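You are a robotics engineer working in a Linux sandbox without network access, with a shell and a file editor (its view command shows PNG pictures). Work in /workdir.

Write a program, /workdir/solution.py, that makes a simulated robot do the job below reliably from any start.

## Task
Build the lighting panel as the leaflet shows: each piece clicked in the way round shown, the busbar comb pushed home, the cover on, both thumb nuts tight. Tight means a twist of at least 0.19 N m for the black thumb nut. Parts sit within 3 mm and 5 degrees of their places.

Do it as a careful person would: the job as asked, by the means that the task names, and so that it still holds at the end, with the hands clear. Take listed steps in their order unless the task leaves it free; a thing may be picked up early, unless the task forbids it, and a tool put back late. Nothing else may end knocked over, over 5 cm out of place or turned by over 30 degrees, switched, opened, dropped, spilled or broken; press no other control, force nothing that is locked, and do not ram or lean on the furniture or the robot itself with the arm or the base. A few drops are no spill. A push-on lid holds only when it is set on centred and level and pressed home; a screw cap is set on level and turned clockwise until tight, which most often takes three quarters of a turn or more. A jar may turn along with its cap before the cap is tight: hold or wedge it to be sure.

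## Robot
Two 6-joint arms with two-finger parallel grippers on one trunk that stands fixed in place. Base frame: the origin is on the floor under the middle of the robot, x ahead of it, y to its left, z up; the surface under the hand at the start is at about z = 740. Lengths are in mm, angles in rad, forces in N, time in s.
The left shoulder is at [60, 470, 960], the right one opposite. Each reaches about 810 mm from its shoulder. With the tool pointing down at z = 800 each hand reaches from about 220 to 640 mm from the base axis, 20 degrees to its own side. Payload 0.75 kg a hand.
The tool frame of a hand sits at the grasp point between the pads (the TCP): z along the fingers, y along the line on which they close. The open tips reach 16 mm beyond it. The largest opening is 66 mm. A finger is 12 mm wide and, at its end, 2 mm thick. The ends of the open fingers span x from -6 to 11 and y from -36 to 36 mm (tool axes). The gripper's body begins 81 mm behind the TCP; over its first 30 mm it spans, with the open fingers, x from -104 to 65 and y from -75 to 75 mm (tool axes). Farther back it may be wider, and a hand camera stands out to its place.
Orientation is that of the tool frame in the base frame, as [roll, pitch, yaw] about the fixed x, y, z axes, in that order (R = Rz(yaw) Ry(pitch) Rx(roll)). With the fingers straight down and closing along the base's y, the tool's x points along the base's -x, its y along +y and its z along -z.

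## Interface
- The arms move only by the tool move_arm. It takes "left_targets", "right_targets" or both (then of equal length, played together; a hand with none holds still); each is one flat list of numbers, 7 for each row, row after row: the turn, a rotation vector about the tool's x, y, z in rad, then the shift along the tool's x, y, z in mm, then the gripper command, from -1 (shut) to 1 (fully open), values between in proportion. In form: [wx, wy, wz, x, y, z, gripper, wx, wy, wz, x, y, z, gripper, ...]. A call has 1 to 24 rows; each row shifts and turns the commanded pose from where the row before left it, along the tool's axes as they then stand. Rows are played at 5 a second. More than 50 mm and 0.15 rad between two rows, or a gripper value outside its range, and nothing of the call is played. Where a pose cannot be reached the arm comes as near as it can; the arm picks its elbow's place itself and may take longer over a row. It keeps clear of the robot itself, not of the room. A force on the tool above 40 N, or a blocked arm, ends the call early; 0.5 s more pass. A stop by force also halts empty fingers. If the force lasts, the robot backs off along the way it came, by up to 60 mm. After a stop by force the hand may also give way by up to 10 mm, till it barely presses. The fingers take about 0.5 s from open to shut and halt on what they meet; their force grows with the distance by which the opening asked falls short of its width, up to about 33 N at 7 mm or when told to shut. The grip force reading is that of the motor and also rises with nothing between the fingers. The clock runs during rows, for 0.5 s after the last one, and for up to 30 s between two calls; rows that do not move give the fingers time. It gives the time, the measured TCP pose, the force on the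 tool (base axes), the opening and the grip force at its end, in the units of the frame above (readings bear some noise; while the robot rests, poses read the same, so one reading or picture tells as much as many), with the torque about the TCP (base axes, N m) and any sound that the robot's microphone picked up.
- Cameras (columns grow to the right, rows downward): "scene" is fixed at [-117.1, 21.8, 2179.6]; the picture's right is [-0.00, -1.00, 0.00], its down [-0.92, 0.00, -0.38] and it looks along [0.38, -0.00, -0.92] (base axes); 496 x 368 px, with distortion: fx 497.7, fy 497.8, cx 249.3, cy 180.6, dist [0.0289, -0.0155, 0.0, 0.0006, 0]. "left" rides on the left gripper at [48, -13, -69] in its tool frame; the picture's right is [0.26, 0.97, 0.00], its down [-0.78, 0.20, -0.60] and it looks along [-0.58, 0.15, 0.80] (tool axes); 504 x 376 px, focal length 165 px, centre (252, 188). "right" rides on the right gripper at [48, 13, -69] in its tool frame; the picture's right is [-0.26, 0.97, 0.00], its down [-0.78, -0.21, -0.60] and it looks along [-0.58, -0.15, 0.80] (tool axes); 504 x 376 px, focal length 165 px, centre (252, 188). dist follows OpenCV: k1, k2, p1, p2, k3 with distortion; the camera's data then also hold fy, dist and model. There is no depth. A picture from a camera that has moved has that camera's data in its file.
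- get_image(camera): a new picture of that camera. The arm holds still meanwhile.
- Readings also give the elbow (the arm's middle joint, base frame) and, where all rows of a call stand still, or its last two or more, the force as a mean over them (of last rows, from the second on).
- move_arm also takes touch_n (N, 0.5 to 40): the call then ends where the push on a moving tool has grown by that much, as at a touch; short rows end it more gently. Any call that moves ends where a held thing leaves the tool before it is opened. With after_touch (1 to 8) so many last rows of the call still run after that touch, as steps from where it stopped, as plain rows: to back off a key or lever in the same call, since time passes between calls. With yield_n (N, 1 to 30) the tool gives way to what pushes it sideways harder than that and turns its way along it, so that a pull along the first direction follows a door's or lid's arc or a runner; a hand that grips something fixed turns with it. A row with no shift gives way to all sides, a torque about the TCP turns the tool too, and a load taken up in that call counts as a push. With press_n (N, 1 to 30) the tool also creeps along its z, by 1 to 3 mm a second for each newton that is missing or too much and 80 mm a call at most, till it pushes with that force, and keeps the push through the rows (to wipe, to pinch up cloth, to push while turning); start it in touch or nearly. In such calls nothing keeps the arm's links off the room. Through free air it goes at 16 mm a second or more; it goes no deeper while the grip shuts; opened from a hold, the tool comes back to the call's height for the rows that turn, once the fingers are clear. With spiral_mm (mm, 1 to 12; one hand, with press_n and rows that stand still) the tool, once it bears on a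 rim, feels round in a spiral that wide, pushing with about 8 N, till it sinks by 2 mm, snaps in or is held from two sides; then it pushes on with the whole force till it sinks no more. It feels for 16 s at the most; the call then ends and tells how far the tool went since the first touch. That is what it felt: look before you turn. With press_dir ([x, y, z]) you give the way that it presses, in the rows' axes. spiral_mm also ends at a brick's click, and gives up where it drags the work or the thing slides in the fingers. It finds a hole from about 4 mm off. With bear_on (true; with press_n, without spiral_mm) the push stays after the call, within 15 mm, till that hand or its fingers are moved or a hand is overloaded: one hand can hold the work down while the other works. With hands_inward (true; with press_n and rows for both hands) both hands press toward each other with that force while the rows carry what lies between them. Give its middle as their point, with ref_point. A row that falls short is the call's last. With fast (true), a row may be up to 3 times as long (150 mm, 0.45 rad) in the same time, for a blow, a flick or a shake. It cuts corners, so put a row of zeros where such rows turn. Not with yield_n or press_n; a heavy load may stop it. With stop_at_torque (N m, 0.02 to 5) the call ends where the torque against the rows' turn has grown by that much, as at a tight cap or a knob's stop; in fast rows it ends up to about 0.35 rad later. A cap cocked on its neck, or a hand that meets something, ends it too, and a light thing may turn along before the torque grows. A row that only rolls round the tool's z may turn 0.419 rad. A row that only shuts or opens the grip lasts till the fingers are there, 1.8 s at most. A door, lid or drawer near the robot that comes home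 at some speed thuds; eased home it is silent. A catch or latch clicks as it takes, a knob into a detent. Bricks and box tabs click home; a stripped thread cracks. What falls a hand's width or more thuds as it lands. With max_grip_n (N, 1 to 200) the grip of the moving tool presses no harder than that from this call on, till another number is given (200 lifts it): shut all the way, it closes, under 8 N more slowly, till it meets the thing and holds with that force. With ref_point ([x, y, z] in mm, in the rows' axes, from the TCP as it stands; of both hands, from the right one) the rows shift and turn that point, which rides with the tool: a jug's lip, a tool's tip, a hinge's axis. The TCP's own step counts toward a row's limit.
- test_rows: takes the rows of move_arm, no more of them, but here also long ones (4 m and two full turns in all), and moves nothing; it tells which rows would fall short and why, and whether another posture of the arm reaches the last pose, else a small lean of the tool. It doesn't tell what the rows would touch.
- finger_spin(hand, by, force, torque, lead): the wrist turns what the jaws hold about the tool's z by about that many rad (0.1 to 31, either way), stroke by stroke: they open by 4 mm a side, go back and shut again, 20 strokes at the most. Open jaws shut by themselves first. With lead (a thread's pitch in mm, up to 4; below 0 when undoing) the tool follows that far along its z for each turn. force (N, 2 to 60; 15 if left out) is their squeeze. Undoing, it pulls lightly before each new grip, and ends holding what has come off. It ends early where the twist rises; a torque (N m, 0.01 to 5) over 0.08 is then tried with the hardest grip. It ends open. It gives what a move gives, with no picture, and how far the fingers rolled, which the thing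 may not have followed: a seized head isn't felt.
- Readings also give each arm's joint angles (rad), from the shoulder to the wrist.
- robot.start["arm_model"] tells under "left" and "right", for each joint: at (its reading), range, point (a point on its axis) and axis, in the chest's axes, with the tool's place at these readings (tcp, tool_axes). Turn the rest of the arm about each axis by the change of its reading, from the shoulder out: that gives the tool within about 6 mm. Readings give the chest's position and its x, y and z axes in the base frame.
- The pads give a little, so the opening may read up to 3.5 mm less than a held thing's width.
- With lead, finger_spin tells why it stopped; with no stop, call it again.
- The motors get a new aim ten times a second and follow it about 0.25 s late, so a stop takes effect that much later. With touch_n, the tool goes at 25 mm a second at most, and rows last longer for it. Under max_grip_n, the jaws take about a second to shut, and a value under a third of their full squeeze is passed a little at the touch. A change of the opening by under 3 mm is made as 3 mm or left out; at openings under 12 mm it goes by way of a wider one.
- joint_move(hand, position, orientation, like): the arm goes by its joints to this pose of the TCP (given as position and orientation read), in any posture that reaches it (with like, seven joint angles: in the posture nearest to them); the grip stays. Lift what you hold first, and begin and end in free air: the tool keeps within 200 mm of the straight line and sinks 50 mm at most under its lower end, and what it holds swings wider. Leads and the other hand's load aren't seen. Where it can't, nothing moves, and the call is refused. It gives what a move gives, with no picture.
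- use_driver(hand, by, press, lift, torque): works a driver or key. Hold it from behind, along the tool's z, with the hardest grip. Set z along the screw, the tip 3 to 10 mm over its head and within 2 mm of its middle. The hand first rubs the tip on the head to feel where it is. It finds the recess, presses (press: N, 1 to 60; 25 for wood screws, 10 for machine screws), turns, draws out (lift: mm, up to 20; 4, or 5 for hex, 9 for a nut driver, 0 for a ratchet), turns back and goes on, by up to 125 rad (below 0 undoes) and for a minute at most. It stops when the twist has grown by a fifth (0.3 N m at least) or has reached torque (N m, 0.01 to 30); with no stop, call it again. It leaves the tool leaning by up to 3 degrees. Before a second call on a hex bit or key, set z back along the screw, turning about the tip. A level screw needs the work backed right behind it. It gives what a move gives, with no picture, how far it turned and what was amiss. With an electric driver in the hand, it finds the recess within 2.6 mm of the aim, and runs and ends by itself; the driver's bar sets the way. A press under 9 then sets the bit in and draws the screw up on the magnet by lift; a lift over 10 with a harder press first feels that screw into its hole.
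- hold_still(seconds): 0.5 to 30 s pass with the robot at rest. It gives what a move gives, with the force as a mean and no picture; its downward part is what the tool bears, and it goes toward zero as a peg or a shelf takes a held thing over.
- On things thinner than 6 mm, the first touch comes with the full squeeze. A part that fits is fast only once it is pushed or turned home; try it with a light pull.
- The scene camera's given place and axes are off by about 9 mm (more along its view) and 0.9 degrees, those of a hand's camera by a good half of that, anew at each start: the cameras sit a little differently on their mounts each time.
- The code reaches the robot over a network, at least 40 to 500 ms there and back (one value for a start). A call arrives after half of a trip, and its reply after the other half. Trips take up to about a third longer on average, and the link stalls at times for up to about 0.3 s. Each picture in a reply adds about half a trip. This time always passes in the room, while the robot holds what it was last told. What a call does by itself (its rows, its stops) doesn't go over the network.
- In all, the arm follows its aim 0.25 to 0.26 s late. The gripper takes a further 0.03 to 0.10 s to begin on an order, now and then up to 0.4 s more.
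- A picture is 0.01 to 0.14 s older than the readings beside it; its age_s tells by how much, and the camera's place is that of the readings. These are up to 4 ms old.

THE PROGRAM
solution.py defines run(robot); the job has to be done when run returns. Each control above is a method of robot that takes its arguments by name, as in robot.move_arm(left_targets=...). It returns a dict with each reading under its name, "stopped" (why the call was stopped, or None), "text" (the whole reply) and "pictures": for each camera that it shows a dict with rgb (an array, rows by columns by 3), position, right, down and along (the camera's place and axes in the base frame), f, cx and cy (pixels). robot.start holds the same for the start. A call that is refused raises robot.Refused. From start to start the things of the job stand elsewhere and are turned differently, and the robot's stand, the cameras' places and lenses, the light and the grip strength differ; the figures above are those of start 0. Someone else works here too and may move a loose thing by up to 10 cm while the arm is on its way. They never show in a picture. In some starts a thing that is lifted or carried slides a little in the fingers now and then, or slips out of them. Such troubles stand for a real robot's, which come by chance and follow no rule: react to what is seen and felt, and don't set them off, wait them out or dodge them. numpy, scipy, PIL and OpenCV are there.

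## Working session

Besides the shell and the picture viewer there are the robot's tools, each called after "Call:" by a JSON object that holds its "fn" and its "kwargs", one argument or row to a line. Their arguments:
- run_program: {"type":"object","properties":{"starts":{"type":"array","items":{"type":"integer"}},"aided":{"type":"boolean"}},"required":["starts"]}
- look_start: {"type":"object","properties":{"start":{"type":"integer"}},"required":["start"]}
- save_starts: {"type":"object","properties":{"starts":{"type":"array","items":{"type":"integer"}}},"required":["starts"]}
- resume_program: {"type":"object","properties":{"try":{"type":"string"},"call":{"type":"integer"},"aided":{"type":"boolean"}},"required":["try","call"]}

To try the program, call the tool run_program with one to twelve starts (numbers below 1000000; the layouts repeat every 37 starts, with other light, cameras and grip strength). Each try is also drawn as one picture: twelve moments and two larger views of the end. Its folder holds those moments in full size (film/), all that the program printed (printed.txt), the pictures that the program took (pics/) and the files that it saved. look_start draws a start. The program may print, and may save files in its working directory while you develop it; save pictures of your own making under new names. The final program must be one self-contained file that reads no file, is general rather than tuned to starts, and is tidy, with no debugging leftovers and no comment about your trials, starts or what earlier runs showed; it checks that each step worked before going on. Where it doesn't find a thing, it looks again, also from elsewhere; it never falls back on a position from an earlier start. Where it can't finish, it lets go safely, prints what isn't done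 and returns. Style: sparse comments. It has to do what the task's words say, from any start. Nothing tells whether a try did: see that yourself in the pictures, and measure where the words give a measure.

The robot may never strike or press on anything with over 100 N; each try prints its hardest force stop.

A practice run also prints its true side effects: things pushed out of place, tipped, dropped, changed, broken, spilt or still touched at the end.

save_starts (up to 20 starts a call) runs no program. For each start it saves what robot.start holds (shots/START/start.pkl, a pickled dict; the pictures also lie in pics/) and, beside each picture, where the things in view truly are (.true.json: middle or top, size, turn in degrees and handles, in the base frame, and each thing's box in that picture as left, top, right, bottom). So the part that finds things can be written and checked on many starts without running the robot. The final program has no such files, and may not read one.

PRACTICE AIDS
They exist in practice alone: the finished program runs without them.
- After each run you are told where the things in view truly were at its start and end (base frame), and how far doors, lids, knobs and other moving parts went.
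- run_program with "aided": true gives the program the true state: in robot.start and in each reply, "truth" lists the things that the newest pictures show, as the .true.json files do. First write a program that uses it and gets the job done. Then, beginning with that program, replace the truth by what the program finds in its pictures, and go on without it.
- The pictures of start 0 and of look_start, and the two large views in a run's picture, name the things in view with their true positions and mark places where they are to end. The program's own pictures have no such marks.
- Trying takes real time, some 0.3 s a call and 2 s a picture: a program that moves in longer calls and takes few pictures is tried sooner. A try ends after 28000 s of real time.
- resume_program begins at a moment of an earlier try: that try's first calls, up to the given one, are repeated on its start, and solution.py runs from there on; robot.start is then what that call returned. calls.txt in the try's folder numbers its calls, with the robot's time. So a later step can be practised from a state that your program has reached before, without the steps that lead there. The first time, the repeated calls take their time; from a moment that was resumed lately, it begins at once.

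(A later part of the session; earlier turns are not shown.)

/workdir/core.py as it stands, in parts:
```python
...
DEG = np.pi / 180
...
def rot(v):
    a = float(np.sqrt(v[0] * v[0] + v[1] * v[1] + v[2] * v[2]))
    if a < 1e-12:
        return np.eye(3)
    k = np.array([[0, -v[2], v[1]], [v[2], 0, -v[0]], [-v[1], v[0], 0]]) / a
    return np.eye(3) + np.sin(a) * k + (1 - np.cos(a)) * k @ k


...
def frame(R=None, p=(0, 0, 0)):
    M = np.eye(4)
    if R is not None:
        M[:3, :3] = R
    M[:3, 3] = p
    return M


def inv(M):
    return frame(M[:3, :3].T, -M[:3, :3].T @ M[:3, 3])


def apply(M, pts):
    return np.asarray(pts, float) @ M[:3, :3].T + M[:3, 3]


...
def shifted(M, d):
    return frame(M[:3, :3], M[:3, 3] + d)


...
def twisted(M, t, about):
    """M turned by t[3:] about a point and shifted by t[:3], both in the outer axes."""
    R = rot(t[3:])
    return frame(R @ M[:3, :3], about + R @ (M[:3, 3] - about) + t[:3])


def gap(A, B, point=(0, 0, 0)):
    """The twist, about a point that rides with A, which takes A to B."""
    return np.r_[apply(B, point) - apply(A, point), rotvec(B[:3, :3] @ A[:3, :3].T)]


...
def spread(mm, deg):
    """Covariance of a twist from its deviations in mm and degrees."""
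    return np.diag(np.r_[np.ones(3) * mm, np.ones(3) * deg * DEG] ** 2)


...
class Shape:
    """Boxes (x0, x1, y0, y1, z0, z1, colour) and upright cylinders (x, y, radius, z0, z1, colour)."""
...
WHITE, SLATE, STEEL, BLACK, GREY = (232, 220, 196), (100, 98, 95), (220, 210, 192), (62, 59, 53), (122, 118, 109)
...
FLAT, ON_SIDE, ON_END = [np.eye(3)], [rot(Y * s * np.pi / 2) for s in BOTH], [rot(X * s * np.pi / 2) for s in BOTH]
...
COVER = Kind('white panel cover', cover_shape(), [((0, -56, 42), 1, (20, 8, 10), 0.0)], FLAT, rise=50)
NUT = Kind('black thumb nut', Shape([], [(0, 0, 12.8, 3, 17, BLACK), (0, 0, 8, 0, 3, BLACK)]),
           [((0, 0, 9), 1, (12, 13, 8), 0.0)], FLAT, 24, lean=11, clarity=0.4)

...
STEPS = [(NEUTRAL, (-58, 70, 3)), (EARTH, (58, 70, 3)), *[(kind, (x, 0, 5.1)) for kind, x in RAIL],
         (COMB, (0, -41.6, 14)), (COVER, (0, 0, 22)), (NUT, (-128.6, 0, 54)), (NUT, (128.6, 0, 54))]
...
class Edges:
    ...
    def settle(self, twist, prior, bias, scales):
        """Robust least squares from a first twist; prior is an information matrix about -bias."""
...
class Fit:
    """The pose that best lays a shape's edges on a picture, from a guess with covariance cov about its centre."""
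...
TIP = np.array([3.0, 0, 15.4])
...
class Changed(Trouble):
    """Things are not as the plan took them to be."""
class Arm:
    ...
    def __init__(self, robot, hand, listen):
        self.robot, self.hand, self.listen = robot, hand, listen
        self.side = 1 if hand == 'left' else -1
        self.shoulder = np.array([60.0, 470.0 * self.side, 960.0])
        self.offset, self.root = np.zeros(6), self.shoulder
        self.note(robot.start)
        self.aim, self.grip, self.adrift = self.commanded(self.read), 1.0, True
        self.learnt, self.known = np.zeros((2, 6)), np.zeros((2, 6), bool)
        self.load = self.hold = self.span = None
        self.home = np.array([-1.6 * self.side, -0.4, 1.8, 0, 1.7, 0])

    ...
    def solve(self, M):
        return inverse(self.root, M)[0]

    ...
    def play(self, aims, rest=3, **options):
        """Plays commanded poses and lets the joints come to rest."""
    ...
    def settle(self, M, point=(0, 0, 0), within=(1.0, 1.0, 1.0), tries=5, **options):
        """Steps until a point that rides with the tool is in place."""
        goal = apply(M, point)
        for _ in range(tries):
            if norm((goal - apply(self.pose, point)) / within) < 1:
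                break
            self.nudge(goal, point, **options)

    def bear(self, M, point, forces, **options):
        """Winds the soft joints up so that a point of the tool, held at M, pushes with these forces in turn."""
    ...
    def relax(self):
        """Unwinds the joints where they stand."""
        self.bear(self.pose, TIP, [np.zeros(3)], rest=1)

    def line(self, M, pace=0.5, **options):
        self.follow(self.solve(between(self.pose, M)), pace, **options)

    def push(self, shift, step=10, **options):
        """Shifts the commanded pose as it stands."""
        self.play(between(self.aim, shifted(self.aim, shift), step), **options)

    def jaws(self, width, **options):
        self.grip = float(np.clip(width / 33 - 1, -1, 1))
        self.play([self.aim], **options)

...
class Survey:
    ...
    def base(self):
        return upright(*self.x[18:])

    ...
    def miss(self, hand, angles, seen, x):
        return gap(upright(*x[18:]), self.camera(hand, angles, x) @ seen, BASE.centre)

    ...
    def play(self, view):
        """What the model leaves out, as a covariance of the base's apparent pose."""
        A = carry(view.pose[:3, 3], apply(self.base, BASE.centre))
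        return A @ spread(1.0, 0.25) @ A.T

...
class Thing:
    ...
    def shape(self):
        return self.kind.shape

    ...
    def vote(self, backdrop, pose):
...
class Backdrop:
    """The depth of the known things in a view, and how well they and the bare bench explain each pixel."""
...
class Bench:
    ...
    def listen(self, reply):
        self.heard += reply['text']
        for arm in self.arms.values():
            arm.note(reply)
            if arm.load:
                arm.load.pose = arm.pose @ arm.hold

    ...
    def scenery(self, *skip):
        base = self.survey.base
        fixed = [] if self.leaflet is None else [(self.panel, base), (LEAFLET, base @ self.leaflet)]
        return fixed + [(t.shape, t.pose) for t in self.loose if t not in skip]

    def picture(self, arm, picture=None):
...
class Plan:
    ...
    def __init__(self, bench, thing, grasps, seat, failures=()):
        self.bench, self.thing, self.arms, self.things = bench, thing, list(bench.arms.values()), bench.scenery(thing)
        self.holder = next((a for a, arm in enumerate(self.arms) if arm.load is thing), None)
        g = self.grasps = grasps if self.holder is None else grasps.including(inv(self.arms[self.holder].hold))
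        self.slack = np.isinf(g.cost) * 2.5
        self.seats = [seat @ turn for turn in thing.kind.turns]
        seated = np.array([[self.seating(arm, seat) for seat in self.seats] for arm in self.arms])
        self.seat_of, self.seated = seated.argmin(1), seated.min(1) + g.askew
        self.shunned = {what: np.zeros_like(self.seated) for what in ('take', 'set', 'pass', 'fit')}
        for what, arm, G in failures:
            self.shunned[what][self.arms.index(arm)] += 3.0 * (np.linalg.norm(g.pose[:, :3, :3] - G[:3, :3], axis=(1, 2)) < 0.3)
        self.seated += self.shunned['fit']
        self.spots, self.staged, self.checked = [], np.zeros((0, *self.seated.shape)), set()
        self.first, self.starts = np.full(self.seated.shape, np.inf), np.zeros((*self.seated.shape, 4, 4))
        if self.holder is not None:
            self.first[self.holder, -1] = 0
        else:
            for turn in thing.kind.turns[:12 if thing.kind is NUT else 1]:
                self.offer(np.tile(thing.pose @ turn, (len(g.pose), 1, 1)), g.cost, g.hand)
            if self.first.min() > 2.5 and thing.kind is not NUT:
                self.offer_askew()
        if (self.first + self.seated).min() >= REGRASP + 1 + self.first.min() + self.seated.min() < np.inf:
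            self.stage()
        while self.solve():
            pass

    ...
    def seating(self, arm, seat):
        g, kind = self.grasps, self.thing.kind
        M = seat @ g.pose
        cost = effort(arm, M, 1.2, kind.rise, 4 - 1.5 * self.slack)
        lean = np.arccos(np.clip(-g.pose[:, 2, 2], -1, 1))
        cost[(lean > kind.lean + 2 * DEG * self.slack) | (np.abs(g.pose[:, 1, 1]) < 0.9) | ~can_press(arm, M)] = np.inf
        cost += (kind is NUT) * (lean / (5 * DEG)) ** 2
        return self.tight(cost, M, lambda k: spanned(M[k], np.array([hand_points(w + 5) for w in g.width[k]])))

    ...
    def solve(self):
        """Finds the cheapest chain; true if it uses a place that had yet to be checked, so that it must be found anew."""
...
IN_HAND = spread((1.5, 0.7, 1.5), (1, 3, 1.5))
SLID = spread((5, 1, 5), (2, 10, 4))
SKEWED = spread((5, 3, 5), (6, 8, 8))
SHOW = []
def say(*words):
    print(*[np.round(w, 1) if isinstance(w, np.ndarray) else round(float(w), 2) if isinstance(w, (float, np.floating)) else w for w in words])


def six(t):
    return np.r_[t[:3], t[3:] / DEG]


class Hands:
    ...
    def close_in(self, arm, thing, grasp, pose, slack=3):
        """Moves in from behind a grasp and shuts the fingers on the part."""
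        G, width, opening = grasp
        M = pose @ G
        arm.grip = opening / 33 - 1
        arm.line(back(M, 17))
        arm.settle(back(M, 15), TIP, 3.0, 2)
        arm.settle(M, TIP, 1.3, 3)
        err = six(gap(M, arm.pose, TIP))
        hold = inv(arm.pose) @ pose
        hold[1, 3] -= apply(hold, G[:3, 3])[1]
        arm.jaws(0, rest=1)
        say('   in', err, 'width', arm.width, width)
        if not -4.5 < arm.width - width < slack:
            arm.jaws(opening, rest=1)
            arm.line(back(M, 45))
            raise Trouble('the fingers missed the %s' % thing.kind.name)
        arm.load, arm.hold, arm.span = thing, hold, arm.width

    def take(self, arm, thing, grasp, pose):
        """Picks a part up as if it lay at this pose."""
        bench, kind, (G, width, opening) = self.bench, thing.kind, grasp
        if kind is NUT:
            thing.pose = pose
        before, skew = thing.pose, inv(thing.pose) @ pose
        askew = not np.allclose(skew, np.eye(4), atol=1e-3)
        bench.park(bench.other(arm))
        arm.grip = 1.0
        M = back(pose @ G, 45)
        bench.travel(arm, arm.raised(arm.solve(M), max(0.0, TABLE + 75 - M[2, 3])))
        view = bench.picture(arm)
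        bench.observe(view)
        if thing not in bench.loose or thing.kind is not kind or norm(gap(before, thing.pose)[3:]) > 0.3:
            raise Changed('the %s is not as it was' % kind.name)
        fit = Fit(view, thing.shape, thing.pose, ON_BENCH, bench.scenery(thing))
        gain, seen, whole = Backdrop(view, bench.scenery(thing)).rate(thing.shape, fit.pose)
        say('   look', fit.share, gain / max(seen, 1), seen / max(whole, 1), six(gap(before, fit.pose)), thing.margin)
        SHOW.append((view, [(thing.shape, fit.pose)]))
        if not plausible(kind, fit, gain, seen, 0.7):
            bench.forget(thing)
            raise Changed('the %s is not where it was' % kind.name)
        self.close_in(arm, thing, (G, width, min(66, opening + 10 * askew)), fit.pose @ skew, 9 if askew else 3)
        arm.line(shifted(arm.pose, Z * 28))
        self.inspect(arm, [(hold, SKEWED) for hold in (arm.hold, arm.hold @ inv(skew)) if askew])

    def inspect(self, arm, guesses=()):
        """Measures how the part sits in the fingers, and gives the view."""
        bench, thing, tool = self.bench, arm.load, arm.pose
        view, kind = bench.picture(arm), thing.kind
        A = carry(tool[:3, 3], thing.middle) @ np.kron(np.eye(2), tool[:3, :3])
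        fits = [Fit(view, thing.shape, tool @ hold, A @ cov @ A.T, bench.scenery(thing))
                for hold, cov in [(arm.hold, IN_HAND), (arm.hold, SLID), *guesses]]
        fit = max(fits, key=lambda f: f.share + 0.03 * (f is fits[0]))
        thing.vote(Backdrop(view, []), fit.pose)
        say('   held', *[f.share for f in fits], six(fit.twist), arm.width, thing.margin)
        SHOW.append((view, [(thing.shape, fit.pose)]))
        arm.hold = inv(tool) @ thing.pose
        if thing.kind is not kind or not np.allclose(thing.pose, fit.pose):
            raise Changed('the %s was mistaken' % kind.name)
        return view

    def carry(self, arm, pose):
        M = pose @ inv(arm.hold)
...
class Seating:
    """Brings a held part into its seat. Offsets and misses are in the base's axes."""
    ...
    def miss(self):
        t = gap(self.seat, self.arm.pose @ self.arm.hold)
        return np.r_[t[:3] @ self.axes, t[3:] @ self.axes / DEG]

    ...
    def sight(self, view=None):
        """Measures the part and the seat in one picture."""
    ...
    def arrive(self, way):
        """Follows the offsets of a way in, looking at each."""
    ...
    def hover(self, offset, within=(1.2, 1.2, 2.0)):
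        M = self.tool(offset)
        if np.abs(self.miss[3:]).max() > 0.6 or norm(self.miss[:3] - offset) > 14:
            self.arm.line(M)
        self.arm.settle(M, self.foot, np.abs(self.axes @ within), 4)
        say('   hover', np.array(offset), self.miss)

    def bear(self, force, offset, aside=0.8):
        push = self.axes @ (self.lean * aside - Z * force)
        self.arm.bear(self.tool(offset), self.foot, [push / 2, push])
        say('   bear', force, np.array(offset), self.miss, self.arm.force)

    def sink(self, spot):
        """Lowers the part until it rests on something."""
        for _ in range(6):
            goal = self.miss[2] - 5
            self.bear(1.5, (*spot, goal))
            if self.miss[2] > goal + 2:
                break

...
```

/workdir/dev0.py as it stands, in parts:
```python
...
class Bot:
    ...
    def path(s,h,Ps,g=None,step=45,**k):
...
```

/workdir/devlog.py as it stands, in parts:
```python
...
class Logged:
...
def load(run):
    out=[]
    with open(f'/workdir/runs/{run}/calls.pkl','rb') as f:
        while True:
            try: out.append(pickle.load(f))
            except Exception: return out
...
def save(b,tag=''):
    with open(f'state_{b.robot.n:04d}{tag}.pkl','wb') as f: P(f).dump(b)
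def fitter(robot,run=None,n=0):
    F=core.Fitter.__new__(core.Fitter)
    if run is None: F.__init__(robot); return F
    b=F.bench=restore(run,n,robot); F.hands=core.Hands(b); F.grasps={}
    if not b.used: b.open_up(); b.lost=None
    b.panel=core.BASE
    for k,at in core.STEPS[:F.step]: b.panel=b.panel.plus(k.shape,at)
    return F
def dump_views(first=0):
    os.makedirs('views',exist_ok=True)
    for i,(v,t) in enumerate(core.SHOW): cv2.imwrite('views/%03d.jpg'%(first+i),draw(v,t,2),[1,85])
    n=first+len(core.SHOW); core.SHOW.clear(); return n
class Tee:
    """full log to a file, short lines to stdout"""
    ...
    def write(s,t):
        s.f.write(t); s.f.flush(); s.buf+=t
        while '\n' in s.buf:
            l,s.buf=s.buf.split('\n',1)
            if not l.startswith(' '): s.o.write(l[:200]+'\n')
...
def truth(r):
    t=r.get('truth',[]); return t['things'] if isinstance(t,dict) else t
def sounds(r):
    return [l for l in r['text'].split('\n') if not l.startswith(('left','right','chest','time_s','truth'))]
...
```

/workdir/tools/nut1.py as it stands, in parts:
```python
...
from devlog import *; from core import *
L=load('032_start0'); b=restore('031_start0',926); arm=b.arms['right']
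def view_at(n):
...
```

```bash
cd /workdir && python3 - <<'E'
import re
def sub(fn,a,b):
    s=open(fn).read(); assert s.count(a)==1,(fn,a,s.count(a)); open(fn,'w').write(s.replace(a,b))
sub('src/30_parts.py',"""Shape([], [(0, 0, 12.8, 3, 17, BLACK), (0, 0, 8, 0, 3, BLACK)]),
           [((0, 0, 9), 1, (12, 13, 8), 0.0)], FLAT, 24, lean=11, clarity=0.4)""","""Shape([], [(0, 0, 12.3, 6.4, 17, BLACK), (0, 0, 7.3, 0, 6.4, BLACK), (0, 0, 3, 17, 17.1, (9, 9, 8))]),
           [((0, 0, 10), 1, (12, 12.8, 7), 0.0)], FLAT, 24, lean=11, clarity=0.45)""")
sub('src/80_plan.py',"self.seats = [seat @ turn for turn in thing.kind.turns]","self.seats = [seat @ turn for turn in thing.kind.turns[::12 if thing.kind is NUT else 1]]")
sub('src/80_plan.py',"""        cost += (kind is NUT) * (lean / (5 * DEG)) ** 2
""","""        if kind is NUT:
            cost += (lean / (5 * DEG)) ** 2 + np.where(np.abs(arm.solve(M)[:, 5]) < 2.1, 0, np.inf)
""")
sub('src/90_job.py',"arm.load, arm.hold, arm.span = thing, hold, arm.width","arm.load, arm.hold, arm.taken, arm.span = thing, hold, hold, arm.width")
sub('src/50_arm.py',"self.load = self.hold = self.span = None","self.load = self.hold = self.taken = self.span = None")
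sub('src/90_job.py',"""        fits = [Fit(view, thing.shape, tool @ hold, A @ cov @ A.T, bench.scenery(thing))
                for hold, cov in [(arm.hold, IN_HAND), (arm.hold, SLID), *guesses]]
        fit = max(fits, key=lambda f: f.share + 0.03 * (f is fits[0]))
        thing.vote(Backdrop(view, []), fit.pose)
        say('   held', *[f.share for f in fits], six(fit.twist), arm.width, thing.margin)
        SHOW.append((view, [(thing.shape, fit.pose)]))
        arm.hold = inv(tool) @ thing.pose
        if thing.kind is not kind or not np.allclose(thing.pose, fit.pose):
            raise Changed('the %s was mistaken' % kind.name)
""","""        fits = [Fit(view, thing.shape, tool @ hold, A @ cov @ A.T, bench.scenery(thing))
                for hold, cov in [(arm.taken, UPRIGHT if kind is NUT else IN_HAND), (arm.hold, SLID), *guesses]]
        fit = max(fits, key=lambda f: f.share + 0.04 * (f is fits[0] and not guesses))
        thing.vote(Backdrop(view, []), fit.pose)
        say('   held', *[f.share for f in fits], six(gap(tool @ arm.hold, fit.pose, thing.shape.centre)), arm.width, thing.margin)
        SHOW.append((view, [(thing.shape, fit.pose)]))
        arm.hold, mistaken = inv(tool) @ thing.pose, thing.kind is not kind or not np.allclose(thing.pose, fit.pose)
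        if mistaken or fit is not fits[0]:
            arm.taken = arm.hold
        if mistaken:
            raise Changed('the %s was mistaken' % kind.name)
""")
sub('src/90_job.py',"SLID = spread","UPRIGHT = spread((1.5, 0.3, 1.0), 0.5)\nSLID = spread")
E
./build.sh; cat > solution.py <<'E'
import sys; sys.path.insert(0,'/workdir')
from core import *
from devlog import *
FROM=('031_start0',926)
def run(robot):
    robot=Logged(robot); Tee(); F=fitter(robot,*FROM); b=F.bench
    def nut(r): return [(t['centre'],t['yaw'],t['tilt']) for t in truth(r) if 'nut' in t['name'] and t['centre'][2]>760]
    try:
        for i in range(6):
            plan=F.plan(NUT,STEPS[15][1],[])
            what, arm, k, pose = plan.moves[0]
            grasp = plan.grasps.pose[k], plan.grasps.width[k], plan.grasps.opening[k]
            say(' ', ' '.join(w + a.hand[0].upper() for w, a, _, _ in plan.moves), k, 'cost', plan.cost,grasp[0][:3,3])
            if what=='fit': break
            {'take':F.hands.take,'set':F.hands.lay}[what](arm,plan.thing,grasp,pose)
        s=Seating(F.hands,arm,pose); s.arrive([(0,0,32),(0,0,21)]); s.hover((0,0,18),(.7,.7,1.5)); s.sight(); save(b,'_a'); print(' ',nut(robot.last),arm.read)
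        s.sink((0,0)); print(' ',nut(robot.last)); s.sight(); save(b,'_b')
        for f in (4,8):
            s.bear(f,s.miss[:3]); print(' ',nut(robot.last),sounds(robot.last))
        s.sight(); save(b,'_c')
    except Exception: print('FAILED',traceback.format_exc()[-900:].replace('\n ','\n.'))
    dump_views(0); print('call',robot.n)
E
```

```text
(no output)
```

Call:
{"fn": "resume_program", "kwargs": {
  "try": "031_start0",
  "call": 926,
  "aided": true
}}

```text
start 0: the program ran to its end; ended at 1886 s after 25 calls; force stops 0; side effects: lb nut2 is still touched; picture: runs/033_start0/film.png
truly, at the start (base frame, mm): busbar comb middle [332.0, 77.0, 748.0], turned 89.0 degrees; white panel cover middle [408.0, 410.0, 766.0], turned -91.0 degrees; blue neutral bar middle [574.0, 322.0, 748.0], turned -150.0 degrees; green earth bar middle [698.0, 419.0, 748.0], turned -154.0 degrees; red main switch middle [504.0, -431.0, 758.0], turned 16.0 degrees; black earth leakage trip middle [407.0, -116.0, 758.0], turned -13.0 degrees; green breaker middle [367.0, -265.0, 778.0], turned -91.0 degrees; green breaker middle [597.0, -148.0, 778.0], turned -80.0 degrees; yellow breaker middle [398.0, -327.0, 778.0], turned -68.0 degrees; blue breaker middle [334.0, -210.0, 778.0], turned -81.0 degrees; blue breaker middle [521.0, -268.0, 778.0], turned -107.0 degrees; grey time switch middle [634.0, -293.0, 758.0], turned -170.0 degrees; white blanking piece middle [320.0, -61.0, 749.0], turned -166.0 degrees; black end stop middle [636.0, -68.0, 745.0], turned -52.0 degrees; black thumb nut middle [766.0, -360.0, 748.0], turned 75.0 degrees; black thumb nut middle [555.0, -335.0, 748.0], turned 175.0 degrees
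truly, at the end (base frame, mm): white panel cover middle [475.0, 76.0, 790.0], turned -90.0 degrees; red main switch middle [475.0, 165.0, 784.0], turned -90.0 degrees; black earth leakage trip middle [475.0, 129.0, 784.0], turned -90.0 degrees; green breaker middle [475.0, 102.0, 784.0], turned -90.0 degrees; green breaker middle [475.0, 84.0, 784.0], turned -90.0 degrees; yellow breaker middle [475.0, 66.0, 784.0], turned -90.0 degrees; blue breaker middle [475.0, 30.0, 784.0], turned -90.0 degrees; blue breaker middle [475.0, 48.0, 784.0], turned -90.0 degrees; grey time switch middle [475.0, 3.0, 782.0], turned -90.0 degrees; white blanking piece middle [475.0, -24.0, 779.0], turned 90.0 degrees; black thumb nut middle [766.0, -360.0, 748.0], turned 75.0 degrees; black thumb nut middle [475.0, -53.0, 817.0], turned 136.0 degrees; leaflet middle [825.0, 85.0, 873.0], turned -96.0 degrees
call 951
```

```bash
cd /workdir && cat runs/033_start0/log.txt | cut -c1-300; ls runs/033_start0
```

```text
  takeR fitR 153 cost 1.81 [ 0.   0.  24.2]
   look 0.64 0.64 1.0 [ 1.1 -0.3  0.1 -0.  -0.   0. ] inf
   in [-0.6 -1.1 -1.1  0.   0.6 -0.1] width 24.8 25.6
   held 0.6 0.66 [-0.3  0.4  0.1 -3.6 -1.7  0.8] 24.8 inf
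  fitR 200 cost 1.33 [-2.1  0.3 22.9]
   held 0.7 0.71 [ 0.   0.1 -0.1 -0.1  0.1  0. ] 24.8 inf
   panel 0.6 [ 1.2  1.6 -1.3 -0.   0.  -0.1] miss [ 2.5 -1.9 30.6 -0.2 -0.2  0. ]
   hover [ 0  0 21] [ 0.6 -0.3 21.2 -0.3 -0.3 -0.1]
   held 0.7 0.7 [-0.  -0.1  0.1  0.   0.   0. ] 24.8 inf
   panel 0.57 [ 1.2  1.6 -1.3 -0.  -0.  -0.2] miss [ 0.7 -0.3 21.3 -0.4 -0.3  0. ]
   hover [ 0  0 18] [ 0.8 -1.1 14.5 -0.6 -0.5  0. ]
   held 0.63 0.64 [-0.  -0.1  0.2  0.  -0.  -0. ] 24.8 inf
   panel 0.56 [ 1.1  1.8 -1.1  0.  -0.  -0.2] miss [ 1.1 -1.1 14.6 -0.5 -0.5 -0. ]
  [([474.0, -53.0, 817.0], 136.0, 4)] [ 0.78  0.95  0.81  0.05  1.31 -0.73]
   bear 1.5 [0.  0.  9.6] [-0.4  0.4 14.1  0.2  0.3 -0.2] [ 1.7  2.7 11.1]
  [([475.0, -52.0, 817.0], 136.0, 3)]
   held 0.66 0.67 [ 0.   0.1 -0.  -0.1 -0.   0. ] 24.8 inf
   panel 0.56 [ 1.6  1.9 -1.4 -0.   0.  -0.3] miss [-0.4  0.2 14.3  0.3  0.2 -0.1]
   bear 4 [-0.4  0.2 14.3] [ 0.4 -0.8 14.5 -0.1 -0.1  0.1] [ 0.2 -0.4  8.9]
  [([475.0, -53.0, 817.0], 136.0, 3)] []
   bear 8 [ 0.4 -0.8 14.5] [ 0.5 -0.6 14.3  0.3  0.2 -0.1] [ 4.6  4.9 13.2]
  [([475.0, -53.0, 817.0], 136.0, 3)] []
   held 0.64 0.65 [-0. -0.  0.  0.  0. -0.] 24.8 inf
   panel 0.57 [ 1.4  1.9 -1.4  0.   0.  -0.2] miss [ 0.5 -0.6 14.3  0.3  0.2 -0.2]
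call 951
calls.pkl
calls.txt
film
film.png
log.txt
pics
printed.txt
solution.py
state_0946_a.pkl
state_0948_b.pkl
state_0951_c.pkl
views
```

```bash
cd /workdir && cat > solution.py <<'E'
import sys; sys.path.insert(0,'/workdir')
from core import *
from devlog import *
FROM=('033_start0',951)
def run(robot):
    robot=Logged(robot); Tee(); F=fitter(robot,*FROM); b=F.bench
    def nut(r): return [(t['centre'],t['yaw'],t['tilt']) for t in truth(r) if 'nut' in t['name'] and t['centre'][2]>760]
    try:
        arm=b.arms['right']; s=Seating(F.hands,arm,b.survey.base@frame(p=STEPS[15][1])); s.sight()
        s.seat=s.seat@frame(rot(Z*np.pi)) if abs(s.miss[5])>90 else s.seat
        def rep(tag): r=robot.last; print(' ',tag,sounds(r),nut(r),'q6 %.2f'%arm.read[5],arm.width,s.miss,r['time_s'],r['right_torque'],arm.force)
        rep('start')
        for k in range(6):
            c=apply(arm.pose,s.foot); c=apply(arm.aim,s.foot)
            arm.play([twisted(arm.aim,np.r_[0,0,0,0,0,-0.14*j],c) for j in (1,2,3)],rest=2); rep('roll%d'%k)
        save(b,'_a')
        arm.relax(); arm.load=None; arm.jaws(arm.width+8,rest=4); rep('open'); b.picture(arm); rep('pic'); save(b,'_b')
    except Exception: print('FAILED',traceback.format_exc()[-900:].replace('\n ','\n.'))
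    dump_views(0); print('call',robot.n)
E
```

```text
(no output)
```

Call:
{"fn": "resume_program", "kwargs": {
  "try": "033_start0",
  "call": 951,
  "aided": true
}}

```text
start 0: the program ran to its end; ended at 1886 s after 1 calls; force stops 0; side effects: lb nut2 is still touched; picture: runs/034_start0/film.png
truly, at the start (base frame, mm): busbar comb middle [332.0, 77.0, 748.0], turned 89.0 degrees; white panel cover middle [408.0, 410.0, 766.0], turned -91.0 degrees; blue neutral bar middle [574.0, 322.0, 748.0], turned -150.0 degrees; green earth bar middle [698.0, 419.0, 748.0], turned -154.0 degrees; red main switch middle [504.0, -431.0, 758.0], turned 16.0 degrees; black earth leakage trip middle [407.0, -116.0, 758.0], turned -13.0 degrees; green breaker middle [367.0, -265.0, 778.0], turned -91.0 degrees; green breaker middle [597.0, -148.0, 778.0], turned -80.0 degrees; yellow breaker middle [398.0, -327.0, 778.0], turned -68.0 degrees; blue breaker middle [334.0, -210.0, 778.0], turned -81.0 degrees; blue breaker middle [521.0, -268.0, 778.0], turned -107.0 degrees; grey time switch middle [634.0, -293.0, 758.0], turned -170.0 degrees; white blanking piece middle [320.0, -61.0, 749.0], turned -166.0 degrees; black end stop middle [636.0, -68.0, 745.0], turned -52.0 degrees; black thumb nut middle [766.0, -360.0, 748.0], turned 75.0 degrees; black thumb nut middle [555.0, -335.0, 748.0], turned 175.0 degrees
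truly, at the end (base frame, mm): white panel cover middle [475.0, 76.0, 790.0], turned -90.0 degrees; red main switch middle [475.0, 165.0, 784.0], turned -90.0 degrees; black earth leakage trip middle [475.0, 129.0, 784.0], turned -90.0 degrees; green breaker middle [475.0, 102.0, 784.0], turned -90.0 degrees; green breaker middle [475.0, 84.0, 784.0], turned -90.0 degrees; yellow breaker middle [475.0, 66.0, 784.0], turned -90.0 degrees; blue breaker middle [475.0, 30.0, 784.0], turned -90.0 degrees; blue breaker middle [475.0, 48.0, 784.0], turned -90.0 degrees; grey time switch middle [475.0, 3.0, 782.0], turned -90.0 degrees; white blanking piece middle [475.0, -24.0, 779.0], turned 90.0 degrees; black thumb nut middle [766.0, -360.0, 748.0], turned 75.0 degrees; black thumb nut middle [475.0, -53.0, 817.0], turned 136.0 degrees; leaflet middle [825.0, 85.0, 873.0], turned -96.0 degrees
FAILED Traceback (most recent call last):
. File "solution.py", line 12, in run
.   rep('start')
.   ~~~^^^^^^^^^
. File "solution.py", line 11, in rep
.   def rep(tag): r=robot.last; print(' ',tag,sounds(r),nut(r),'q6 %.2f'%arm.read[5],arm.width,s.miss,r['time_s'],r['right_torque'],arm.force)
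.                                                                                                     ~^^^^^^^^^^
KeyError: 'time_s'

call 952
```

```bash
cd /workdir && cat runs/034_start0/log.txt | cut -c1-300; ls runs/034_start0
```

```text
   held 0.64 0.66 [-0.   0.1 -0.  -0.   0.   0. ] 24.8 inf
   panel 0.55 [ 1.4  1.9 -1.4  0.   0.  -0.2] miss [  0.5  -0.7  14.3   0.3  -0.3 179.8]
FAILED Traceback (most recent call last):
. File "solution.py", line 12, in run
.   rep('start')
.   ~~~^^^^^^^^^
. File "solution.py", line 11, in rep
.   def rep(tag): r=robot.last; print(' ',tag,sounds(r),nut(r),'q6 %.2f'%arm.read[5],arm.width,s.miss,r['time_s'],r['right_torque'],arm.force)
.                                                                                                     ~^^^^^^^^^^
KeyError: 'time_s'

call 952
calls.pkl
calls.txt
film
film.png
log.txt
pics
printed.txt
solution.py
views
```

```bash
cd /workdir && sed -i "s/r\['time_s'\],r\['right_torque'\]/r.get('time_s'),r.get('right_torque')/" solution.py
```

```text
(no output)
```

Call:
{"fn": "resume_program", "kwargs": {
  "try": "033_start0",
  "call": 951,
  "aided": true
}}

```text
start 0: the program ran to its end; ended at 1898 s after 10 calls; force stops 0; side effects: lb blank is still touched; picture: runs/035_start0/film.png
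truly, at the start (base frame, mm): busbar comb middle [332.0, 77.0, 748.0], turned 89.0 degrees; white panel cover middle [408.0, 410.0, 766.0], turned -91.0 degrees; blue neutral bar middle [574.0, 322.0, 748.0], turned -150.0 degrees; green earth bar middle [698.0, 419.0, 748.0], turned -154.0 degrees; red main switch middle [504.0, -431.0, 758.0], turned 16.0 degrees; black earth leakage trip middle [407.0, -116.0, 758.0], turned -13.0 degrees; green breaker middle [367.0, -265.0, 778.0], turned -91.0 degrees; green breaker middle [597.0, -148.0, 778.0], turned -80.0 degrees; yellow breaker middle [398.0, -327.0, 778.0], turned -68.0 degrees; blue breaker middle [334.0, -210.0, 778.0], turned -81.0 degrees; blue breaker middle [521.0, -268.0, 778.0], turned -107.0 degrees; grey time switch middle [634.0, -293.0, 758.0], turned -170.0 degrees; white blanking piece middle [320.0, -61.0, 749.0], turned -166.0 degrees; black end stop middle [636.0, -68.0, 745.0], turned -52.0 degrees; black thumb nut middle [766.0, -360.0, 748.0], turned 75.0 degrees; black thumb nut middle [555.0, -335.0, 748.0], turned 175.0 degrees
truly, at the end (base frame, mm): white panel cover middle [475.0, 76.0, 790.0], turned -90.0 degrees; red main switch middle [475.0, 165.0, 784.0], turned -90.0 degrees; black earth leakage trip middle [475.0, 129.0, 784.0], turned -90.0 degrees; green breaker middle [475.0, 102.0, 784.0], turned -90.0 degrees; green breaker middle [475.0, 84.0, 784.0], turned -90.0 degrees; yellow breaker middle [475.0, 66.0, 784.0], turned -90.0 degrees; blue breaker middle [475.0, 30.0, 784.0], turned -90.0 degrees; blue breaker middle [475.0, 48.0, 784.0], turned -90.0 degrees; grey time switch middle [475.0, 3.0, 782.0], turned -90.0 degrees; white blanking piece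 middle [475.0, -24.0, 779.0], turned 90.0 degrees; black thumb nut middle [766.0, -360.0, 748.0], turned 75.0 degrees; black thumb nut middle [475.0, -54.0, 808.0], turned -8.0 degrees; leaflet middle [825.0, 85.0, 873.0], turned -96.0 degrees
call 961
```

```bash
cd /workdir && cat runs/035_start0/log.txt | cut -c1-300; ls runs/035_start0
```

```text
   held 0.66 0.68 [-0.  0. -0. -0.  0.  0.] 24.8 inf
   panel 0.57 [ 1.4  1.9 -1.4  0.   0.  -0.2] miss [  0.5  -0.6  14.3   0.3  -0.3 179.8]
  start ['taken'] [([475.0, -53.0, 817.0], 136.0, 3)] q6 -0.73 24.8 [ 0.5  -0.65 14.34  0.26  0.16 -0.15] None None [ 4.6  4.9 13.2]
  roll0 [] [([475.0, -54.0, 808.0], 112.0, 0)] q6 -0.30 24.8 [  2.16  -0.75   6.43  -0.32  -0.68 -24.01] 1887.4 [0.14, 0.15, 0.04] [5.2 5.6 7.8]
  roll1 [] [([475.0, -54.0, 808.0], 87.0, 0)] q6 0.15 24.8 [  2.15  -0.89   6.32  -0.12  -0.71 -48.21] 1889.0 [0.17, 0.15, 0.06] [3.8 2.2 5.4]
  roll2 [] [([475.0, -54.0, 808.0], 63.0, 0)] q6 0.59 24.8 [  2.17  -1.19   6.31  -0.12  -0.97 -72.35] 1890.7 [0.1, 0.16, -0.04] [7.4 7.9 7.8]
  roll3 [] [([475.0, -54.0, 808.0], 39.0, 0)] q6 1.01 24.8 [  1.9   -1.27   6.04   0.12  -1.05 -96.27] 1892.3 [0.54, -0.14, 0.06] [-2.7 -2.9  3.5]
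  roll4 [] [([475.0, -54.0, 808.0], 16.0, 0)] q6 1.43 24.8 [   1.63   -1.15    6.19    0.21   -1.01 -119.99] 1893.9 [0.44, -0.25, 0.07] [-3.3 -3.2  3.7]
  roll5 [] [([475.0, -54.0, 808.0], -8.0, 0)] q6 1.84 24.8 [   1.48   -1.05    6.05    0.54   -0.76 -143.93] 1895.5 [0.2, -0.13, 0.1] [-0.4 -0.2  3.5]
  open [] [([475.0, -54.0, 808.0], -8.0, 0)] q6 1.84 32.3 [   2.04   -1.18    5.94    0.4    -0.79 -144.05] 1898.2 [-0.03, 0.07, -0.02] [1.7 3.5 1.4]
  pic ['taken'] [([475.0, -54.0, 808.0], -8.0, 0)] q6 1.84 32.3 [   2.04   -1.18    5.94    0.4    -0.79 -144.05] None None [1.7 3.5 1.4]
call 961
calls.pkl
calls.txt
film
film.png
log.txt
pics
printed.txt
solution.py
state_0958_a.pkl
state_0961_b.pkl
views
```

```bash
cd /workdir && cat > solution.py <<'E'
import sys; sys.path.insert(0,'/workdir')
from core import *
from devlog import *
FROM=('035_start0',961)
def run(robot):
    robot=Logged(robot); Tee(); F=fitter(robot,*FROM); b=F.bench
    def nut(r): return [(t['centre'],t['yaw'],t['tilt']) for t in truth(r) if 'nut' in t['name'] and t['centre'][2]>760]
    try:
        arm=b.arms['right']; base=b.survey.base
        def rep(tag): r=robot.last; print(' ',tag,sounds(r),nut(r),'q6 %.2f'%arm.read[5],arm.width,apply(inv(base)@arm.pose,(0,0,15.4)),r.get('time_s'),r.get('right_torque'),arm.force)
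        M=arm.pose
        arm.line(shifted(M,Z*25)); M=twisted(M,np.r_[0,0,0,0,0,144*DEG],M[:3,3]); arm.line(shifted(M,Z*25)); arm.line(M); arm.settle(M,TIP,1.0); rep('back'); save(b,'_a')
        for by in (0.5,1.0,1.0,2.0,6.0,12,31):
            b.listen(robot.finger_spin(hand='right',by=by,lead=1.0,torque=0.25)); rep('spin %.1f'%by)
            if by>1.5: b.picture(arm)
    except Exception: print('FAILED',traceback.format_exc()[-900:].replace('\n ','\n.'))
    dump_views(0); print('call',robot.n)
E
```

```text
(no output)
```

Call:
{"fn": "resume_program", "kwargs": {
  "try": "035_start0",
  "call": 961,
  "aided": true
}}

```text
start 0: the program ran to its end; ended at 2015 s after 16 calls; force stops 0; side effects: lb nut2 is still touched; picture: runs/036_start0/film.png
truly, at the start (base frame, mm): busbar comb middle [332.0, 77.0, 748.0], turned 89.0 degrees; white panel cover middle [408.0, 410.0, 766.0], turned -91.0 degrees; blue neutral bar middle [574.0, 322.0, 748.0], turned -150.0 degrees; green earth bar middle [698.0, 419.0, 748.0], turned -154.0 degrees; red main switch middle [504.0, -431.0, 758.0], turned 16.0 degrees; black earth leakage trip middle [407.0, -116.0, 758.0], turned -13.0 degrees; green breaker middle [367.0, -265.0, 778.0], turned -91.0 degrees; green breaker middle [597.0, -148.0, 778.0], turned -80.0 degrees; yellow breaker middle [398.0, -327.0, 778.0], turned -68.0 degrees; blue breaker middle [334.0, -210.0, 778.0], turned -81.0 degrees; blue breaker middle [521.0, -268.0, 778.0], turned -107.0 degrees; grey time switch middle [634.0, -293.0, 758.0], turned -170.0 degrees; white blanking piece middle [320.0, -61.0, 749.0], turned -166.0 degrees; black end stop middle [636.0, -68.0, 745.0], turned -52.0 degrees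; black thumb nut middle [766.0, -360.0, 748.0], turned 75.0 degrees; black thumb nut middle [555.0, -335.0, 748.0], turned 175.0 degrees
truly, at the end (base frame, mm): white panel cover middle [475.0, 76.0, 790.0], turned -90.0 degrees; red main switch middle [475.0, 165.0, 784.0], turned -90.0 degrees; black earth leakage trip middle [475.0, 129.0, 784.0], turned -90.0 degrees; green breaker middle [475.0, 102.0, 784.0], turned -90.0 degrees; green breaker middle [475.0, 84.0, 784.0], turned -90.0 degrees; yellow breaker middle [475.0, 66.0, 784.0], turned -90.0 degrees; blue breaker middle [475.0, 30.0, 784.0], turned -90.0 degrees; blue breaker middle [475.0, 48.0, 784.0], turned -90.0 degrees; grey time switch middle [475.0, 3.0, 782.0], turned -90.0 degrees; white blanking piece middle [475.0, -24.0, 779.0], turned 90.0 degrees; black thumb nut middle [766.0, -360.0, 748.0], turned 75.0 degrees; leaflet middle [825.0, 85.0, 873.0], turned -96.0 degrees
call 977
```

```bash
cd /workdir && cat runs/036_start0/log.txt | cut -c1-330; ls runs/036_start0
```

```text
  back [] [([475.0, -54.0, 808.0], -8.0, 0)] q6 -0.73 32.7 [126.11  -1.04  66.05] 1914.9 [0.03, -0.02, -0.05] [-7.2 -7.1  1.2]
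  spin 0.5 ['fingers rolled: 0.506', 'strokes: 1'] [([475.0, -54.0, 808.0], -38.0, 0)] q6 -0.23 38.9 [126.47   1.63  65.95] 1920.3 [-0.03, 0.04, 0.05] [-1.  -1.6  1.5]
  spin 1.0 ['fingers rolled: 0.995', 'strokes: 1'] [([475.0, -54.0, 808.0], -97.0, 0)] q6 0.76 38.6 [130.02   2.53  65.68] 1927.4 [0.07, -0.11, 0.03] [-5.3 -5.5  2.6]
  spin 1.0 ['fingers rolled: 0.995', 'strokes: 1'] [([475.0, -54.0, 808.0], -156.0, 0)] q6 1.76 39.6 [128.41   2.07  64.85] 1933.8 [-0.07, -0.02, 0.01] [1.5 0.9 1.6]
  spin 2.0 ['stopped: the force on the tool changed by as much as was asked; the commanded pose is now the measured one', 'fingers rolled: 1.292', 'strokes: 3'] [([475.0, -54.0, 807.0], 80.0, 0)] q6 3.06 65.7 [134.04  -3.56  70.85] 1990.1 [-0.02, 0.07, 0.01] [ 1.3  1.5 -0.5]
  spin 6.0 ['fingers rolled: 0.0', 'strokes: 0', 'stopped: the grip shut on nothing'] [([475.0, -54.0, 808.0], 174.0, 0)] q6 1.10 0.0 [126.86 -20.01  63.05] 2009.9 [-0.03, 0.09, 0.01] [1.  4.4 2.3]
  spin 12.0 ['fingers rolled: 0.0', 'strokes: 0', 'stopped: the jaws are shut, and hold nothing'] [] q6 1.10 0.0 [126.86 -20.01  63.05] 2012.3 [-0.02, 0.07, 0.01] [0.2 2.2 1.7]
  spin 31.0 ['fingers rolled: 0.0', 'strokes: 0', 'stopped: the jaws are shut, and hold nothing'] [] q6 1.10 0.0 [126.86 -20.01  63.05] 2014.6 [-0.04, 0.09, 0.03] [0.8 3.4 0.5]
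call 977
calls.pkl
calls.txt
film
film.png
log.txt
pics
printed.txt
solution.py
state_0966_a.pkl
views
```

```bash
cd /workdir && cat > solution.py <<'E'
import sys; sys.path.insert(0,'/workdir')
from core import *
from devlog import *
FROM=('036_start0',966)
def run(robot):
    robot=Logged(robot); Tee(); F=fitter(robot,*FROM); b=F.bench
    def nut(r): return [(t['centre'],t['yaw'],t['tilt']) for t in truth(r) if 'nut' in t['name'] and t['centre'][2]>760]
    try:
        arm=b.arms['right']; base=b.survey.base
        def rep(tag): r=robot.last; print(' ',tag,[s[:60] for s in sounds(r)],nut(r),'q6 %.3f'%arm.read[5],arm.width,apply(inv(base)@arm.pose,(0,0,15.4)).round(1),r.get('time_s'),r.get('right_torque',[0,0,0])[2],r.get('right_gripper_force'))
        def rows(l,**o):
            b.listen(robot.move_arm(right_targets=[float(v) for a,g in l for v in (0,0,a,0,0,0,g)],**o)); return robot.last['stopped']
        arm.push(base[:3,:3]@(1.5,1,-2)); rep('down'); op=33/33-1
        rows([(-0.24,op)]*2+[(0,op)]); rep('back'); b.picture(arm)
        for k in range(60):
            rows([(0,-1)])
            if rows([(0.19,-1)]*5+[(0,-1)],stop_at_torque=0.1): rep('STOP %d'%k); break
            if k%4==0: rep('s%d'%k)
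            rows([(0,op)]+[(-0.3167,op)]*3+[(0,op)])
        b.picture(arm); save(b,'_a')
        for k in range(8):
            rows([(0.012,-1),(0,-1),(0,-1)]); rep('t%d'%k)
    except Exception: print('FAILED',traceback.format_exc()[-900:].replace('\n ','\n.'))
    dump_views(0); print('call',robot.n)
E
```

```text
(no output)
```

Call:
{"fn": "resume_program", "kwargs": {
  "try": "036_start0",
  "call": 966,
  "aided": true
}}

```text
start 0: the program ran to its end; ended at 2167 s after 134 calls; force stops 0; side effects: lb nut2 is still touched; picture: runs/037_start0/film.png
truly, at the start (base frame, mm): busbar comb middle [332.0, 77.0, 748.0], turned 89.0 degrees; white panel cover middle [408.0, 410.0, 766.0], turned -91.0 degrees; blue neutral bar middle [574.0, 322.0, 748.0], turned -150.0 degrees; green earth bar middle [698.0, 419.0, 748.0], turned -154.0 degrees; red main switch middle [504.0, -431.0, 758.0], turned 16.0 degrees; black earth leakage trip middle [407.0, -116.0, 758.0], turned -13.0 degrees; green breaker middle [367.0, -265.0, 778.0], turned -91.0 degrees; green breaker middle [597.0, -148.0, 778.0], turned -80.0 degrees; yellow breaker middle [398.0, -327.0, 778.0], turned -68.0 degrees; blue breaker middle [334.0, -210.0, 778.0], turned -81.0 degrees; blue breaker middle [521.0, -268.0, 778.0], turned -107.0 degrees; grey time switch middle [634.0, -293.0, 758.0], turned -170.0 degrees; white blanking piece middle [320.0, -61.0, 749.0], turned -166.0 degrees; black end stop middle [636.0, -68.0, 745.0], turned -52.0 degrees; black thumb nut middle [766.0, -360.0, 748.0], turned 75.0 degrees; black thumb nut middle [555.0, -335.0, 748.0], turned 175.0 degrees
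truly, at the end (base frame, mm): white panel cover middle [475.0, 76.0, 790.0], turned -90.0 degrees; red main switch middle [475.0, 165.0, 784.0], turned -90.0 degrees; black earth leakage trip middle [475.0, 129.0, 784.0], turned -90.0 degrees; green breaker middle [475.0, 102.0, 784.0], turned -90.0 degrees; green breaker middle [475.0, 84.0, 784.0], turned -90.0 degrees; yellow breaker middle [475.0, 66.0, 784.0], turned -90.0 degrees; blue breaker middle [475.0, 30.0, 784.0], turned -90.0 degrees; blue breaker middle [475.0, 48.0, 784.0], turned -90.0 degrees; grey time switch middle [475.0, 3.0, 782.0], turned -90.0 degrees; white blanking piece middle [475.0, -24.0, 779.0], turned 90.0 degrees; black thumb nut middle [766.0, -360.0, 748.0], turned 75.0 degrees; black thumb nut middle [475.0, -54.0, 802.0], turned 123.0 degrees; leaflet middle [825.0, 85.0, 873.0], turned -96.0 degrees
call 1100
```

```bash
cd /workdir && cat runs/037_start0/log.txt | cut -c1-330; ls runs/037_start0
```

```text
  down [] [([475.0, -54.0, 808.0], -8.0, 0)] q6 -0.734 32.7 [126.5  -0.1  65.6] 1916.3 0.0 0.0
  back [] [([475.0, -54.0, 808.0], -8.0, 0)] q6 -1.213 32.7 [126.5   1.4  64.4] 1917.5 -0.03 0.1
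  s0 [] [([475.0, -54.0, 808.0], -58.0, 0)] q6 -0.275 24.1 [127.1   1.1  64.3] 1921.8 0.05 33.2
  s4 [] [([475.0, -54.0, 807.0], 84.0, 0)] q6 -0.275 23.1 [127.6   0.7  61. ] 1945.5 0.08 33.1
  s8 [] [([475.0, -54.0, 807.0], -98.0, 0)] q6 -0.272 23.1 [129.2  -0.3  61.7] 1968.2 0.05 33.4
  s12 [] [([475.0, -54.0, 806.0], 80.0, 0)] q6 -0.274 23.4 [129.6  -0.4  63.1] 1991.3 0.05 32.8
  s16 [] [([475.0, -54.0, 806.0], -137.0, 0)] q6 -0.274 23.1 [128.8   0.3  60.9] 2014.8 0.09 33.4
  s20 [] [([475.0, -54.0, 805.0], 37.0, 0)] q6 -0.270 23.1 [129.1   0.1  61.7] 2039.5 0.07 33.0
  s24 [] [([475.0, -54.0, 805.0], -151.0, 0)] q6 -0.272 24.4 [127.9   0.4  60.4] 2062.9 0.09 33.1
  s28 [] [([475.0, -54.0, 804.0], -6.0, 0)] q6 -0.273 23.1 [127.8   0.6  60.1] 2086.5 0.07 32.5
  s32 [] [([475.0, -54.0, 804.0], 170.0, 0)] q6 -0.270 23.4 [129.6  -0.8  59.7] 2110.4 0.04 33.6
  s36 [] [([475.0, -54.0, 803.0], -44.0, 0)] q6 -0.274 23.4 [129.1   0.   60.8] 2134.4 0.05 32.9
  STOP 40 ['stopped in row 5 (right hand): the torque grew by the amount'] [([475.0, -54.0, 802.0], 126.0, 0)] q6 -0.455 24.8 [127.9   0.3  62.4] 2157.0 -0.14 33.1
  t0 [] [([475.0, -54.0, 802.0], 126.0, 0)] q6 -0.462 24.8 [127.8   0.4  62.4] 2158.4 -0.03 32.6
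  t1 [] [([475.0, -54.0, 802.0], 126.0, 0)] q6 -0.452 24.8 [127.8   0.5  62.4] 2159.7 0.12 33.2
  t2 [] [([475.0, -54.0, 802.0], 126.0, 0)] q6 -0.445 24.8 [127.8   0.4  62.4] 2160.9 0.12 33.2
  t3 [] [([475.0, -54.0, 802.0], 125.0, 0)] q6 -0.429 24.4 [127.8   0.4  62.4] 2162.1 0.11 33.9
  t4 [] [([475.0, -54.0, 802.0], 125.0, 0)] q6 -0.422 24.4 [127.8   0.5  62.4] 2163.3 0.14 33.1
  t5 [] [([475.0, -54.0, 802.0], 124.0, 0)] q6 -0.398 24.4 [127.9   0.4  62.4] 2164.6 0.06 32.8
  t6 [] [([475.0, -54.0, 802.0], 123.0, 0)] q6 -0.392 24.4 [127.8   0.6  62.4] 2165.8 0.08 32.8
  t7 [] [([475.0, -54.0, 802.0], 123.0, 0)] q6 -0.380 24.4 [127.9   0.3  62.4] 2167.0 0.11 32.5
call 1100
calls.pkl
calls.txt
film
film.png
log.txt
pics
printed.txt
solution.py
state_1092_a.pkl
views
```

```bash
cd /workdir && cat > solution.py <<'E'
import sys; sys.path.insert(0,'/workdir')
from core import *
from devlog import *
FROM=('037_start0',1092)
def run(robot):
    robot=Logged(robot); Tee(); F=fitter(robot,*FROM); b=F.bench
    def nut(r): return [(t['yaw']) for t in truth(r) if 'nut' in t['name'] and t['centre'][2]>760]
    try:
        arm=b.arms['right']; base=b.survey.base; cmd=[arm.read[5]]
        def rep(tag): r=robot.last; print(' ',tag,[s[:60] for s in sounds(r)],nut(r),'q6 %.3f lag %.3f'%(arm.read[5],cmd[0]-arm.read[5]),arm.width,r.get('right_torque',[0,0,0])[2],r.get('right_gripper_force'))
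        def rows(l,**o):
            cmd[0]+=sum(a for a,g in l)
            b.listen(robot.move_arm(right_targets=[float(v) for a,g in l for v in (0,0,a,0,0,0,g)],**o)); return robot.last['stopped']
        op=0
        for j in range(3):
            rows([(0,op)]+[((-1.2-arm.read[5])/3,op)]*3+[(0,op)]*2); rep('back'); rows([(0,-1)]*2); rep('shut')
            for k in range(9):
                rows([(0.1,-1),(0,-1),(0,-1),(0,-1)]); rep('t%d'%k)
                if 'crack' in b.heard[-900:]: return
    except Exception: print('FAILED',traceback.format_exc()[-900:].replace('\n ','\n.'))
    dump_views(0); print('call',robot.n)
E
```

```text
(no output)
```

Call:
{"fn": "resume_program", "kwargs": {
  "try": "037_start0",
  "call": 1092,
  "aided": true
}}

```text
start 0: the program ran to its end; ended at 2205 s after 33 calls; force stops 0; side effects: lb nut2 is still touched; picture: runs/038_start0/film.png
truly, at the start (base frame, mm): busbar comb middle [332.0, 77.0, 748.0], turned 89.0 degrees; white panel cover middle [408.0, 410.0, 766.0], turned -91.0 degrees; blue neutral bar middle [574.0, 322.0, 748.0], turned -150.0 degrees; green earth bar middle [698.0, 419.0, 748.0], turned -154.0 degrees; red main switch middle [504.0, -431.0, 758.0], turned 16.0 degrees; black earth leakage trip middle [407.0, -116.0, 758.0], turned -13.0 degrees; green breaker middle [367.0, -265.0, 778.0], turned -91.0 degrees; green breaker middle [597.0, -148.0, 778.0], turned -80.0 degrees; yellow breaker middle [398.0, -327.0, 778.0], turned -68.0 degrees; blue breaker middle [334.0, -210.0, 778.0], turned -81.0 degrees; blue breaker middle [521.0, -268.0, 778.0], turned -107.0 degrees; grey time switch middle [634.0, -293.0, 758.0], turned -170.0 degrees; white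 blanking piece middle [320.0, -61.0, 749.0], turned -166.0 degrees; black end stop middle [636.0, -68.0, 745.0], turned -52.0 degrees; black thumb nut middle [766.0, -360.0, 748.0], turned 75.0 degrees; black thumb nut middle [555.0, -335.0, 748.0], turned 175.0 degrees
truly, at the end (base frame, mm): white panel cover middle [475.0, 76.0, 790.0], turned -90.0 degrees; red main switch middle [475.0, 165.0, 784.0], turned -90.0 degrees; black earth leakage trip middle [475.0, 129.0, 784.0], turned -90.0 degrees; green breaker middle [475.0, 102.0, 784.0], turned -90.0 degrees; green breaker middle [475.0, 84.0, 784.0], turned -90.0 degrees; yellow breaker middle [475.0, 66.0, 784.0], turned -90.0 degrees; blue breaker middle [475.0, 30.0, 784.0], turned -90.0 degrees; blue breaker middle [475.0, 48.0, 784.0], turned -90.0 degrees; grey time switch middle [475.0, 3.0, 782.0], turned -90.0 degrees; white blanking piece middle [475.0, -24.0, 779.0], turned 90.0 degrees; black thumb nut middle [766.0, -360.0, 748.0], turned 75.0 degrees; black thumb nut middle [475.0, -54.0, 802.0], turned 83.0 degrees; leaflet middle [825.0, 85.0, 873.0], turned -96.0 degrees
call 1125
```

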